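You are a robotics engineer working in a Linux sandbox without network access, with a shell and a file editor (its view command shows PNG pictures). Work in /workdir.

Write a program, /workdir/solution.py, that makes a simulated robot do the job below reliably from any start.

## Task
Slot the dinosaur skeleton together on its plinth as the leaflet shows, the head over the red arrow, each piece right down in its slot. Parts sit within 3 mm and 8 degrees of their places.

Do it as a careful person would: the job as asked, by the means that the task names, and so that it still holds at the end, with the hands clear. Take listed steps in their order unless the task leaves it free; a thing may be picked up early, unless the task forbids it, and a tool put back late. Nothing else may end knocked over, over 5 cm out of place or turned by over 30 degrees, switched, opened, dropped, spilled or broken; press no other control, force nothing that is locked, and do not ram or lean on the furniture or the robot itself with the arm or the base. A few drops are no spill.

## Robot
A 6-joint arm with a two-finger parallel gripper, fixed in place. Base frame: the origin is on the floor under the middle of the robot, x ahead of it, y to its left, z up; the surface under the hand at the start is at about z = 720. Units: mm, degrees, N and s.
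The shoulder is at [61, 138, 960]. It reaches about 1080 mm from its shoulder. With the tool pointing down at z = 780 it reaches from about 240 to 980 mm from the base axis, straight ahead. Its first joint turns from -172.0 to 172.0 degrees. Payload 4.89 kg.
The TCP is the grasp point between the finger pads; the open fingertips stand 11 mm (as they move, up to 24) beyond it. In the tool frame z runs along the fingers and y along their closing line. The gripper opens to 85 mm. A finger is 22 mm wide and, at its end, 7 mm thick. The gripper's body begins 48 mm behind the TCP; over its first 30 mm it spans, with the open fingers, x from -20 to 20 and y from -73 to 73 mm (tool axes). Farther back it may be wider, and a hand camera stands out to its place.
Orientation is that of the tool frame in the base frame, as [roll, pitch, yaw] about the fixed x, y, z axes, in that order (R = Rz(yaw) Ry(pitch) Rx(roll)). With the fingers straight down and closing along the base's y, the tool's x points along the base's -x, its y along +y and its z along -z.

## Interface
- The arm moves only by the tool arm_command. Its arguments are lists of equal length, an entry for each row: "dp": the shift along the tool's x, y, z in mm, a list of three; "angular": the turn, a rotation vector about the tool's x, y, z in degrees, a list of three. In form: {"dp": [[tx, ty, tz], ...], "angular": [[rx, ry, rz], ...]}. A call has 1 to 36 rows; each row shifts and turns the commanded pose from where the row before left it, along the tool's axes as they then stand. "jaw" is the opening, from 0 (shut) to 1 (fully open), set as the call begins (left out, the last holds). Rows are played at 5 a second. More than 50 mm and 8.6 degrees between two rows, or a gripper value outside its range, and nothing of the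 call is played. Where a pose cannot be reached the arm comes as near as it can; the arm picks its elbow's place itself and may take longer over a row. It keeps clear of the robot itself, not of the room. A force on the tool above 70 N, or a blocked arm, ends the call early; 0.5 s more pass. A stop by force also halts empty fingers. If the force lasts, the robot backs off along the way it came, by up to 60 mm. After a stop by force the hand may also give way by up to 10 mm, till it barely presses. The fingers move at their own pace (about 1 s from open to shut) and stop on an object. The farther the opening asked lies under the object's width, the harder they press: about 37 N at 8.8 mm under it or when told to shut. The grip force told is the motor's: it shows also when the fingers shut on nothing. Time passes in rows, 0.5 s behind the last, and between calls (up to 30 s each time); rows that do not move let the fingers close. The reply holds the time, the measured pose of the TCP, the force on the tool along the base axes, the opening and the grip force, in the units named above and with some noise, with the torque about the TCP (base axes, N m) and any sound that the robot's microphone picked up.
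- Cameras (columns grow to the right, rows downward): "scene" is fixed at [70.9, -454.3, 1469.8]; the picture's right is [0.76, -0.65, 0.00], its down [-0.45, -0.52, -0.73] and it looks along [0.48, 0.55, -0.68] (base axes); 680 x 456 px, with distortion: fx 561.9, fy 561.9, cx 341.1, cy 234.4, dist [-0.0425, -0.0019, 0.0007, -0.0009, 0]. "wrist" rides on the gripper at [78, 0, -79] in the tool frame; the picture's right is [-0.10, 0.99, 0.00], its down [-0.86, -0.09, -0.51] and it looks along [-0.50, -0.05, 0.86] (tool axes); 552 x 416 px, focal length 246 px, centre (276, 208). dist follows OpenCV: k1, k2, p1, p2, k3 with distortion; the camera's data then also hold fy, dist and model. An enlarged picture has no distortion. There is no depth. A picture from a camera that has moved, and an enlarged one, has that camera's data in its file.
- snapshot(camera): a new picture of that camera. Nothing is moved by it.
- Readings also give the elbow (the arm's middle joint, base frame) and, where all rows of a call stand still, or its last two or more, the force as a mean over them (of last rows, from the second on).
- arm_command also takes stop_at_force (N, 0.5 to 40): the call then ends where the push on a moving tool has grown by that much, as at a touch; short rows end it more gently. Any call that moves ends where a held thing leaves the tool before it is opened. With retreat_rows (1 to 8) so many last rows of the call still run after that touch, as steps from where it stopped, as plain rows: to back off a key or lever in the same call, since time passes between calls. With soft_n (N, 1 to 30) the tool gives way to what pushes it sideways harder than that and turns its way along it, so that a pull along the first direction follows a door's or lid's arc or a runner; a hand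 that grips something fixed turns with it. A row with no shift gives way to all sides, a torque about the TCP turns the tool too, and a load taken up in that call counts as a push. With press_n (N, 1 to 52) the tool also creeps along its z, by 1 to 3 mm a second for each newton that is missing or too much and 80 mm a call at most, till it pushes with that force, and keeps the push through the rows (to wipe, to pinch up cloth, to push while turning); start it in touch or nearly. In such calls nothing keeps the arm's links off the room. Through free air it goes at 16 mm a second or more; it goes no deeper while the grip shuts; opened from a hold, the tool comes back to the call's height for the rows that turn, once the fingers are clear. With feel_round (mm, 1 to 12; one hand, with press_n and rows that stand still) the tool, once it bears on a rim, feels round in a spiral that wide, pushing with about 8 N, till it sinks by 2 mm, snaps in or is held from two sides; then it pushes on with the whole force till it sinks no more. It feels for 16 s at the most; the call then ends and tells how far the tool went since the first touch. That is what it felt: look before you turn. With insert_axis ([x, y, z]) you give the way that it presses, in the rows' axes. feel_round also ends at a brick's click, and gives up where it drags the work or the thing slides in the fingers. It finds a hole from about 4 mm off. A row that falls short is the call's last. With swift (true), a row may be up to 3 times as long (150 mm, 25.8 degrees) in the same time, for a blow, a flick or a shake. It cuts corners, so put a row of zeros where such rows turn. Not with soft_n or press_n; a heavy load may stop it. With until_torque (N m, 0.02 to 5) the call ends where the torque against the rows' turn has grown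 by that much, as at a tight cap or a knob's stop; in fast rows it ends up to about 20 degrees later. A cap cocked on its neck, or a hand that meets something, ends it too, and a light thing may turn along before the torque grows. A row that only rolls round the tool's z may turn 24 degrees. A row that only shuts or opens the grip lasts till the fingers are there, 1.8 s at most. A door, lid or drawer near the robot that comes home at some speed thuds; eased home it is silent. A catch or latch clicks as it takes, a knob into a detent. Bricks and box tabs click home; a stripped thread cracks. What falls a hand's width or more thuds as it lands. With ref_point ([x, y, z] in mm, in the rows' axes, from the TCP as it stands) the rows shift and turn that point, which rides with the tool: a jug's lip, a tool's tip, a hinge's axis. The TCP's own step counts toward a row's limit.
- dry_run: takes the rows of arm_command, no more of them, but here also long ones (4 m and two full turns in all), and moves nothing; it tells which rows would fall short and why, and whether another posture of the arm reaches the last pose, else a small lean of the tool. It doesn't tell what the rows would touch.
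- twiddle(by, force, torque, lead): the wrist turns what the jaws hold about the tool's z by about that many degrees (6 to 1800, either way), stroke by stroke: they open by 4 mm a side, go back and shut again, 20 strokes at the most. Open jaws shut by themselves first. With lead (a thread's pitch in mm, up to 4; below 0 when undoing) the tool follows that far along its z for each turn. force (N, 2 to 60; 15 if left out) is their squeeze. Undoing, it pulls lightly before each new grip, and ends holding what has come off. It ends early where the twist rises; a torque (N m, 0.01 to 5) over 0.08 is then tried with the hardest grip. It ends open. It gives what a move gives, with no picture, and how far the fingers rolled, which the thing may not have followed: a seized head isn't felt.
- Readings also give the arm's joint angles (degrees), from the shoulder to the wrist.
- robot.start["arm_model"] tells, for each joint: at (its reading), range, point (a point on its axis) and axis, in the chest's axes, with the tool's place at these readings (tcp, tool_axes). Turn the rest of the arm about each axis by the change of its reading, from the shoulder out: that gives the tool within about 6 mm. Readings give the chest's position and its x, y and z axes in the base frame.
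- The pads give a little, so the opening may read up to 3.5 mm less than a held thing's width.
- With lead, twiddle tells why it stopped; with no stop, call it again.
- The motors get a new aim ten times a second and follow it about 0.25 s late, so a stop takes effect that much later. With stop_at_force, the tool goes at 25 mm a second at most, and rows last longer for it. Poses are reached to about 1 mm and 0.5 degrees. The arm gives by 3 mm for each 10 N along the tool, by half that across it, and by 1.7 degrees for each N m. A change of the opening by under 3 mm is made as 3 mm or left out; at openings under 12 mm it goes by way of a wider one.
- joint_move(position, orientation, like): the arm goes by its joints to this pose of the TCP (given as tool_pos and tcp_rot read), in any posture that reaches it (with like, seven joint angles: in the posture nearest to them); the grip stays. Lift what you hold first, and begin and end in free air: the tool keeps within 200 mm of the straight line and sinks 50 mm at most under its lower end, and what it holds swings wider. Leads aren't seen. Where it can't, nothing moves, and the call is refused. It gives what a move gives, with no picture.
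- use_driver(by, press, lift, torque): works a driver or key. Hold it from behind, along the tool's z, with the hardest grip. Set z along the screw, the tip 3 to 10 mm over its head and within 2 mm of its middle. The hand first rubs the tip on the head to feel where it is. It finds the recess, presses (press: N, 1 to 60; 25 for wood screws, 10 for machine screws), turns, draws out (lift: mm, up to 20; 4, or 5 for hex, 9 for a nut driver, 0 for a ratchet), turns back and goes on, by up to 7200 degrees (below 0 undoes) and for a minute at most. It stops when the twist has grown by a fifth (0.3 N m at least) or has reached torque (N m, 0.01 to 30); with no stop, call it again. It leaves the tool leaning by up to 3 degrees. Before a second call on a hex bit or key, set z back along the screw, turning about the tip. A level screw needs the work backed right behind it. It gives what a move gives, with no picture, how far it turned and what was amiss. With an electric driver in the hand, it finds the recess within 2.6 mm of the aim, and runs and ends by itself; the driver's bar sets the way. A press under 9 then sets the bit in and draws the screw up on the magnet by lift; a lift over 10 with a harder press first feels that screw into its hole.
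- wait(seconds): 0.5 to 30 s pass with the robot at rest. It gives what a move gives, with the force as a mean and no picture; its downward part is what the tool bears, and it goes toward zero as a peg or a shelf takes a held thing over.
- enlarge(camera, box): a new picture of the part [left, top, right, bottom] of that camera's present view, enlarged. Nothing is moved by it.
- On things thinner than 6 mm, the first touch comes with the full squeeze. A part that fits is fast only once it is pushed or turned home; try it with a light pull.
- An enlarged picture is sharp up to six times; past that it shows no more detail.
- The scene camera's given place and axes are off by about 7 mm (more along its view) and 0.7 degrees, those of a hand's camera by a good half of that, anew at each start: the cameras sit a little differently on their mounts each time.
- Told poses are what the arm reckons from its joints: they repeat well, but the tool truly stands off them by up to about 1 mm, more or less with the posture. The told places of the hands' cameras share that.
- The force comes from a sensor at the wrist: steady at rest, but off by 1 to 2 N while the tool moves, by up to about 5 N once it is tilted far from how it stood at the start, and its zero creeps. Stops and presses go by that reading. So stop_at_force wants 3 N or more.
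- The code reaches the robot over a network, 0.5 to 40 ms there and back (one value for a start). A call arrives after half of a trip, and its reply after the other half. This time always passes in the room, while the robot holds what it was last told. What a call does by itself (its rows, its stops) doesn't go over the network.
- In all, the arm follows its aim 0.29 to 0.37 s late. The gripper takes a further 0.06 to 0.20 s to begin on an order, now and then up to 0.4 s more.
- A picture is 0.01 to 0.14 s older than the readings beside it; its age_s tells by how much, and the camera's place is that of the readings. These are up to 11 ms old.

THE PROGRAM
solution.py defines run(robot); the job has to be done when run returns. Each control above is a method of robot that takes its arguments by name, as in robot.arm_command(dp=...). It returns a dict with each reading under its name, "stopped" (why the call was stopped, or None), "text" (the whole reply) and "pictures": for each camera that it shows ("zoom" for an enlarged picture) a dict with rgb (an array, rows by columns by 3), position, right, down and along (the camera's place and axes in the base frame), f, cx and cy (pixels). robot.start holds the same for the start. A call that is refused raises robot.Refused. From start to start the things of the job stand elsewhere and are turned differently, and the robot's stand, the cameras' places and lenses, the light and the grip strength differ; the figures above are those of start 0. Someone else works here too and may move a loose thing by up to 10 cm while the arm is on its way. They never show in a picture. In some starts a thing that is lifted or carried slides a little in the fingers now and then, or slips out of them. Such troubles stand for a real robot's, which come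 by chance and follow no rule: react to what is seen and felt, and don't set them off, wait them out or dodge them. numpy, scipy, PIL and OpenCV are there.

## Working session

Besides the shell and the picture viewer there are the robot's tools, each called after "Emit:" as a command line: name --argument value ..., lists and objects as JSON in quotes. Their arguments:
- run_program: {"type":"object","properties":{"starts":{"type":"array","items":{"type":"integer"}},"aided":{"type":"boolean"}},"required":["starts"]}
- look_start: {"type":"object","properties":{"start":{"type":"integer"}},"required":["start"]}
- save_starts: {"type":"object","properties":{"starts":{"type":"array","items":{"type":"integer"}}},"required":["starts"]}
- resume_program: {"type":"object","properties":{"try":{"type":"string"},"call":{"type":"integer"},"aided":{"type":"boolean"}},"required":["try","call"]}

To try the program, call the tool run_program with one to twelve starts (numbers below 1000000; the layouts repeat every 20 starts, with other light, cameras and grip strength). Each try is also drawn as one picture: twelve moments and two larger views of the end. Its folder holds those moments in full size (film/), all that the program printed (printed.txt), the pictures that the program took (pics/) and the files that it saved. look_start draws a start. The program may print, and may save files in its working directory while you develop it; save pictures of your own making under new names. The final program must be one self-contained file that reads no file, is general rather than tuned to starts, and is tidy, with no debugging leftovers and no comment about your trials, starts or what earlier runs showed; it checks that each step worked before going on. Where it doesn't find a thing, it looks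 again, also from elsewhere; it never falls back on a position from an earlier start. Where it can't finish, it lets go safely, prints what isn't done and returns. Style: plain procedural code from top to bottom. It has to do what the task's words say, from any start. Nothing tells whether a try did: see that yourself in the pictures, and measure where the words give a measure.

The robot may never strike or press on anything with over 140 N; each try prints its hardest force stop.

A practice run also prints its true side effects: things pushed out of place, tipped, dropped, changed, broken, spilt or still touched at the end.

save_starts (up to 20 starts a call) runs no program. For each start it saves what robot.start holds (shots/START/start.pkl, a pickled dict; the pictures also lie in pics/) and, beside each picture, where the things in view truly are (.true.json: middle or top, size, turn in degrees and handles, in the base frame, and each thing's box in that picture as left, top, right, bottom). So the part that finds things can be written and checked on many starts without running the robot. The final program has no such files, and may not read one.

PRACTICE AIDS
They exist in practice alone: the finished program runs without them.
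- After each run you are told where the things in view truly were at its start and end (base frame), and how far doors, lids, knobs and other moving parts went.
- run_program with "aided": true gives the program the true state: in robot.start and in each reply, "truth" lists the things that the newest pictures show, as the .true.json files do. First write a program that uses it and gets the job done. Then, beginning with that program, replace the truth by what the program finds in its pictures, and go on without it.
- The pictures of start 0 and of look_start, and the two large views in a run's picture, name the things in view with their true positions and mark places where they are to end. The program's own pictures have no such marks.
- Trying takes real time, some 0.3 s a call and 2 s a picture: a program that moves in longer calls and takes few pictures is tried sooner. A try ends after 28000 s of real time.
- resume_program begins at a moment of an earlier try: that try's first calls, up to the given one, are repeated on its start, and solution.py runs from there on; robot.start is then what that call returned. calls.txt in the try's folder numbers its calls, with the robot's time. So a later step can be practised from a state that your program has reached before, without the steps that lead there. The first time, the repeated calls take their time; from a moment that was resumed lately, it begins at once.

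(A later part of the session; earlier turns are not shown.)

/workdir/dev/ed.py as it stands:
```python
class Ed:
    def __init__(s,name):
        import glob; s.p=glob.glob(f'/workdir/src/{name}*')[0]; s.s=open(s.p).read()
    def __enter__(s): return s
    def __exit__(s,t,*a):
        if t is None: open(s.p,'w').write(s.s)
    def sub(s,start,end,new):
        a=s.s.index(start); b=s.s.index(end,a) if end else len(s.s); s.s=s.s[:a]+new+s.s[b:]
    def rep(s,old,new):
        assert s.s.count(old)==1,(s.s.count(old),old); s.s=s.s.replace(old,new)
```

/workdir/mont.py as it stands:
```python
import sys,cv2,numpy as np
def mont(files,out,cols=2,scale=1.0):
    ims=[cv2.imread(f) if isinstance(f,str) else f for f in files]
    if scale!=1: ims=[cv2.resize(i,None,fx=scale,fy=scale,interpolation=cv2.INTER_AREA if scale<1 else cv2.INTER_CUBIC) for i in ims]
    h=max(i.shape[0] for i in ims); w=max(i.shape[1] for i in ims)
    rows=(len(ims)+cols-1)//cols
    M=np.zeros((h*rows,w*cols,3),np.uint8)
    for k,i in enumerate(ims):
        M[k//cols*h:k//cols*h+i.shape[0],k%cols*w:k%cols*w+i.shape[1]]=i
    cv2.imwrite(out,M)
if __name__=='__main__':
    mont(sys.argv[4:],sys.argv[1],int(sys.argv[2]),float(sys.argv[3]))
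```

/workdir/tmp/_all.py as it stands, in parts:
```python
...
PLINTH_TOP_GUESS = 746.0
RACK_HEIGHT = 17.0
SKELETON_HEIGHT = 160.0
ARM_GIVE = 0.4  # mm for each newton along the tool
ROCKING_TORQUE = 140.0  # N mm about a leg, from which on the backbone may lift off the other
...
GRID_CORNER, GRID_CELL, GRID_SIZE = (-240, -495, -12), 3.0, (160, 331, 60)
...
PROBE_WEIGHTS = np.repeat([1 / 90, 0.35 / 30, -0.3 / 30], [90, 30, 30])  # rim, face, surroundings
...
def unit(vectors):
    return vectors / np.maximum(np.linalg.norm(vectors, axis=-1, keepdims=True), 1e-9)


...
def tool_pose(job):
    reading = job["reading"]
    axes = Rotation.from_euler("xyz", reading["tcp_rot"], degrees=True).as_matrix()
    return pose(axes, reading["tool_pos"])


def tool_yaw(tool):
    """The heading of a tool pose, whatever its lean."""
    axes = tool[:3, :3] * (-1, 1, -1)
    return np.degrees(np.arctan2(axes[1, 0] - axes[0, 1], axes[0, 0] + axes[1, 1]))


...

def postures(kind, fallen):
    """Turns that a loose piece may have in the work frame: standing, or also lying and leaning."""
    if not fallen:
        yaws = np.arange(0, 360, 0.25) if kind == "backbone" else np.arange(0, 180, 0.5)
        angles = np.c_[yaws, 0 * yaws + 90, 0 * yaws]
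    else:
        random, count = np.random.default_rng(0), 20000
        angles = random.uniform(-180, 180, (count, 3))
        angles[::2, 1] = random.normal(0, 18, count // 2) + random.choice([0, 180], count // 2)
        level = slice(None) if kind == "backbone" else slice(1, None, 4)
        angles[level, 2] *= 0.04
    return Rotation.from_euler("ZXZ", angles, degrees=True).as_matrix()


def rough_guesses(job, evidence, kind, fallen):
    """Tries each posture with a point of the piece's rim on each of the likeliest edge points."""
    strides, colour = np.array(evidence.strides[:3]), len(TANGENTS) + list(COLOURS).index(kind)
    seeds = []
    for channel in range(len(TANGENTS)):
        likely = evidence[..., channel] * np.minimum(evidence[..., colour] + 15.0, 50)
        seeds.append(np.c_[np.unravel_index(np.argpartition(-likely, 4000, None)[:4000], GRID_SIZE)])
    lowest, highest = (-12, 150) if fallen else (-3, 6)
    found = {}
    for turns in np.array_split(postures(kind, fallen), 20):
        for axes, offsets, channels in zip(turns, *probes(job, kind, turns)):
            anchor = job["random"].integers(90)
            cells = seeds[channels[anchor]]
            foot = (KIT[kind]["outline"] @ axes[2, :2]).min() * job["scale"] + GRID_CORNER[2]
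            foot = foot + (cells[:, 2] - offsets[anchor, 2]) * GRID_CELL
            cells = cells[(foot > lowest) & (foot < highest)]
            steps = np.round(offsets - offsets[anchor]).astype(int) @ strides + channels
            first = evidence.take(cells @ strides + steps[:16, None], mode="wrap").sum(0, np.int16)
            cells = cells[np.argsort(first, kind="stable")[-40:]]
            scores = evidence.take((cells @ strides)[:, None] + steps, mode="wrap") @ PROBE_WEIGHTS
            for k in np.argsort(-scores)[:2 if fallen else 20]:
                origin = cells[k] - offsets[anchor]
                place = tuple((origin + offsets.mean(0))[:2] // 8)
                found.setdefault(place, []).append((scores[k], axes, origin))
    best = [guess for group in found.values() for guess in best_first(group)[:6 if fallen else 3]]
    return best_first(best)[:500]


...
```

View /workdir/tmp/m.png

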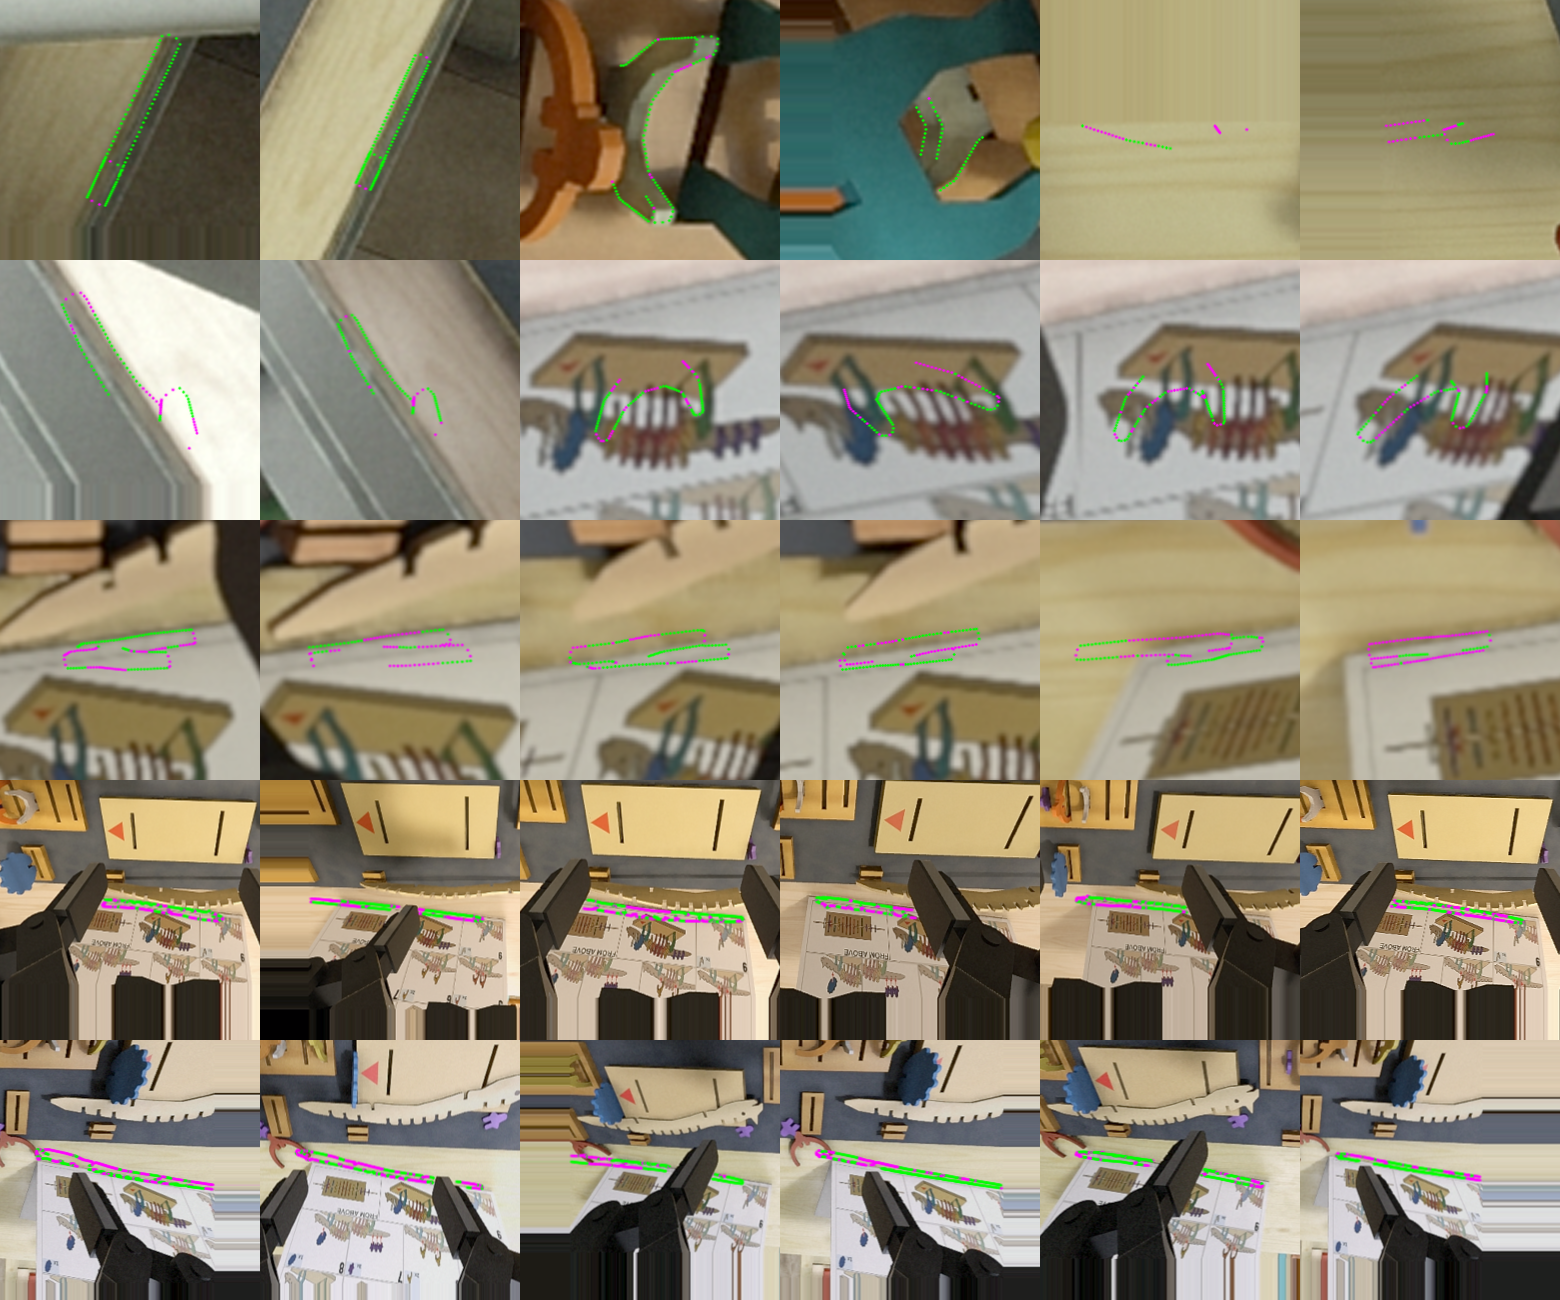

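```bash
cd /workdir && python3 - <<'E'
exec(open('/workdir/dev/ed.py').read())
with Ed('60') as e:
    e.rep('''            for k in np.argsort(-scores)[:2 if fallen else 20]:
                origin = cells[k] - offsets[anchor]
                place = tuple((origin + offsets.mean(0))[:2] // 8)
                found.setdefault(place, []).append((scores[k], axes, origin))
''','''            middles = cells - offsets[anchor] + offsets.mean(0)
            scores *= credit(middles, axes[:, 2])
            for k in np.argsort(-scores)[:2 if fallen else 20]:
                guess = scores[k], axes, cells[k] - offsets[anchor]
                found.setdefault(tuple(middles[k, :2] // 8), []).append(guess)
''')
    e.rep('''mode="wrap") @ PROBE_WEIGHTS
        better''','''mode="wrap") @ PROBE_WEIGHTS
        new *= credit(moved + tried @ middle, tried[..., 2])
        better''')
    e.rep('''def postures(''','''def credit(cells, normals):
    """Discounts guesses off the board, and those seen edge-on, which would fit any straight edge."""
    places = cells * GRID_CELL + GRID_CORNER
    facing = abs((unit(((-80, 0, 300) - places) * (1, 0, 1)) * normals).sum(1))
    off_board = (abs(places[:, :2]) > np.array(BOARD_SIZE) / 2).any(1)
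    return np.minimum(0.6 + facing + abs(normals[..., 1]), 1) * (1 - 0.12 * off_board)


def postures(''')
with Ed('20') as e:
    e.rep('RACK_HEIGHT = 17.0\n','RACK_HEIGHT = 17.0\nBOARD_SIZE = (320.0, 790.0)  # across and along, at most\n')
E
cat > /tmp/a.py <<'E'
exec(open('/workdir/dev/lib.py').read())
for s in (2,4,9,10,11,12):
    f=open(f'/workdir/runs/028_start{s}/rec.pkl','rb'); r=[pickle.load(f) for _ in range(105)]
    print(s,[(k,round(tool_yaw(tool_pose({'reading':x[2]}))),x[2]['joint angles'][0],x[2]['joint angles'][6]) for k,x in enumerate(r) if k in(94,95,97,98,102) and 'joint angles' in x[2]])
E
python3 /tmp/a.py; export OMP_NUM_THREADS=1; python3 dev/t10.py fallen 0 2 > /tmp/o1 2>&1 & python3 dev/t10.py fallen 1 2 > /tmp/o2 2>&1; wait; cat /tmp/o1 /tmp/o2
```

```text
2 [(95, 84, -9.2, -93.7), (97, 84, -9.1, -93.6), (98, -96, -18.9, 76.7)]
4 [(94, 4, -6.7, -10.7), (95, 4, -6.7, -10.7), (97, 4, -6.7, -10.7), (98, 4, -6.7, -10.7), (102, 4, -10.0, -14.1)]
9 [(94, -76, -8.3, 67.3), (95, -76, -8.3, 67.3), (98, 7, -12.8, -19.2), (102, -76, -8.4, 67.1)]
10 [(94, 51, -32.7, -83.4), (95, -130, -37.9, 91.6), (102, -129, -38.0, 91.0)]
11 [(94, 82, -3.0, -85.0), (95, 82, -3.0, -84.9), (97, -89, -11.2, 78.0), (102, -90, -10.9, 78.8)]
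12 [(95, 78, -15.0, -92.8), (97, 78, -15.0, -92.7), (98, -93, -24.2, 69.2)]
14 ba Xt90/64v66 la 84v92t84/64v62 me 82v80t73,83v87t107/47v64 ta 76v74t90,84v90t89/56v61  144s
1 ta 80v82t128/61v67  65s
7 fo 72v66t112/47v63 ba 74v85t108/67v61 me 82v68t32/54v62 sm Xt107,73v70t1/69v63  141s
15 hi 58v78t0/45v55 ba 75v76t91/71v68 la 73v100t90/51v62 me 77v85t103/56v67 sm 46v67t0,57v68t82/75v70 ho 64v81t71/74v72 ta 38v63t0,43v68t0,67v86t87/56v62  216s
4 ba 75v87t96/46v68 la 75v79t81/52v63 me 83v77t107/53v64 sm 51v65t0,74v62t108/54v62 ta Xt0/63v69  160s
9 hi 75v68t104/48v53 ba 79v80t112/53v74 la 85v70t104,85v79t109/64v61 sm 77v86t100,90v80t105/81v69  143s
```

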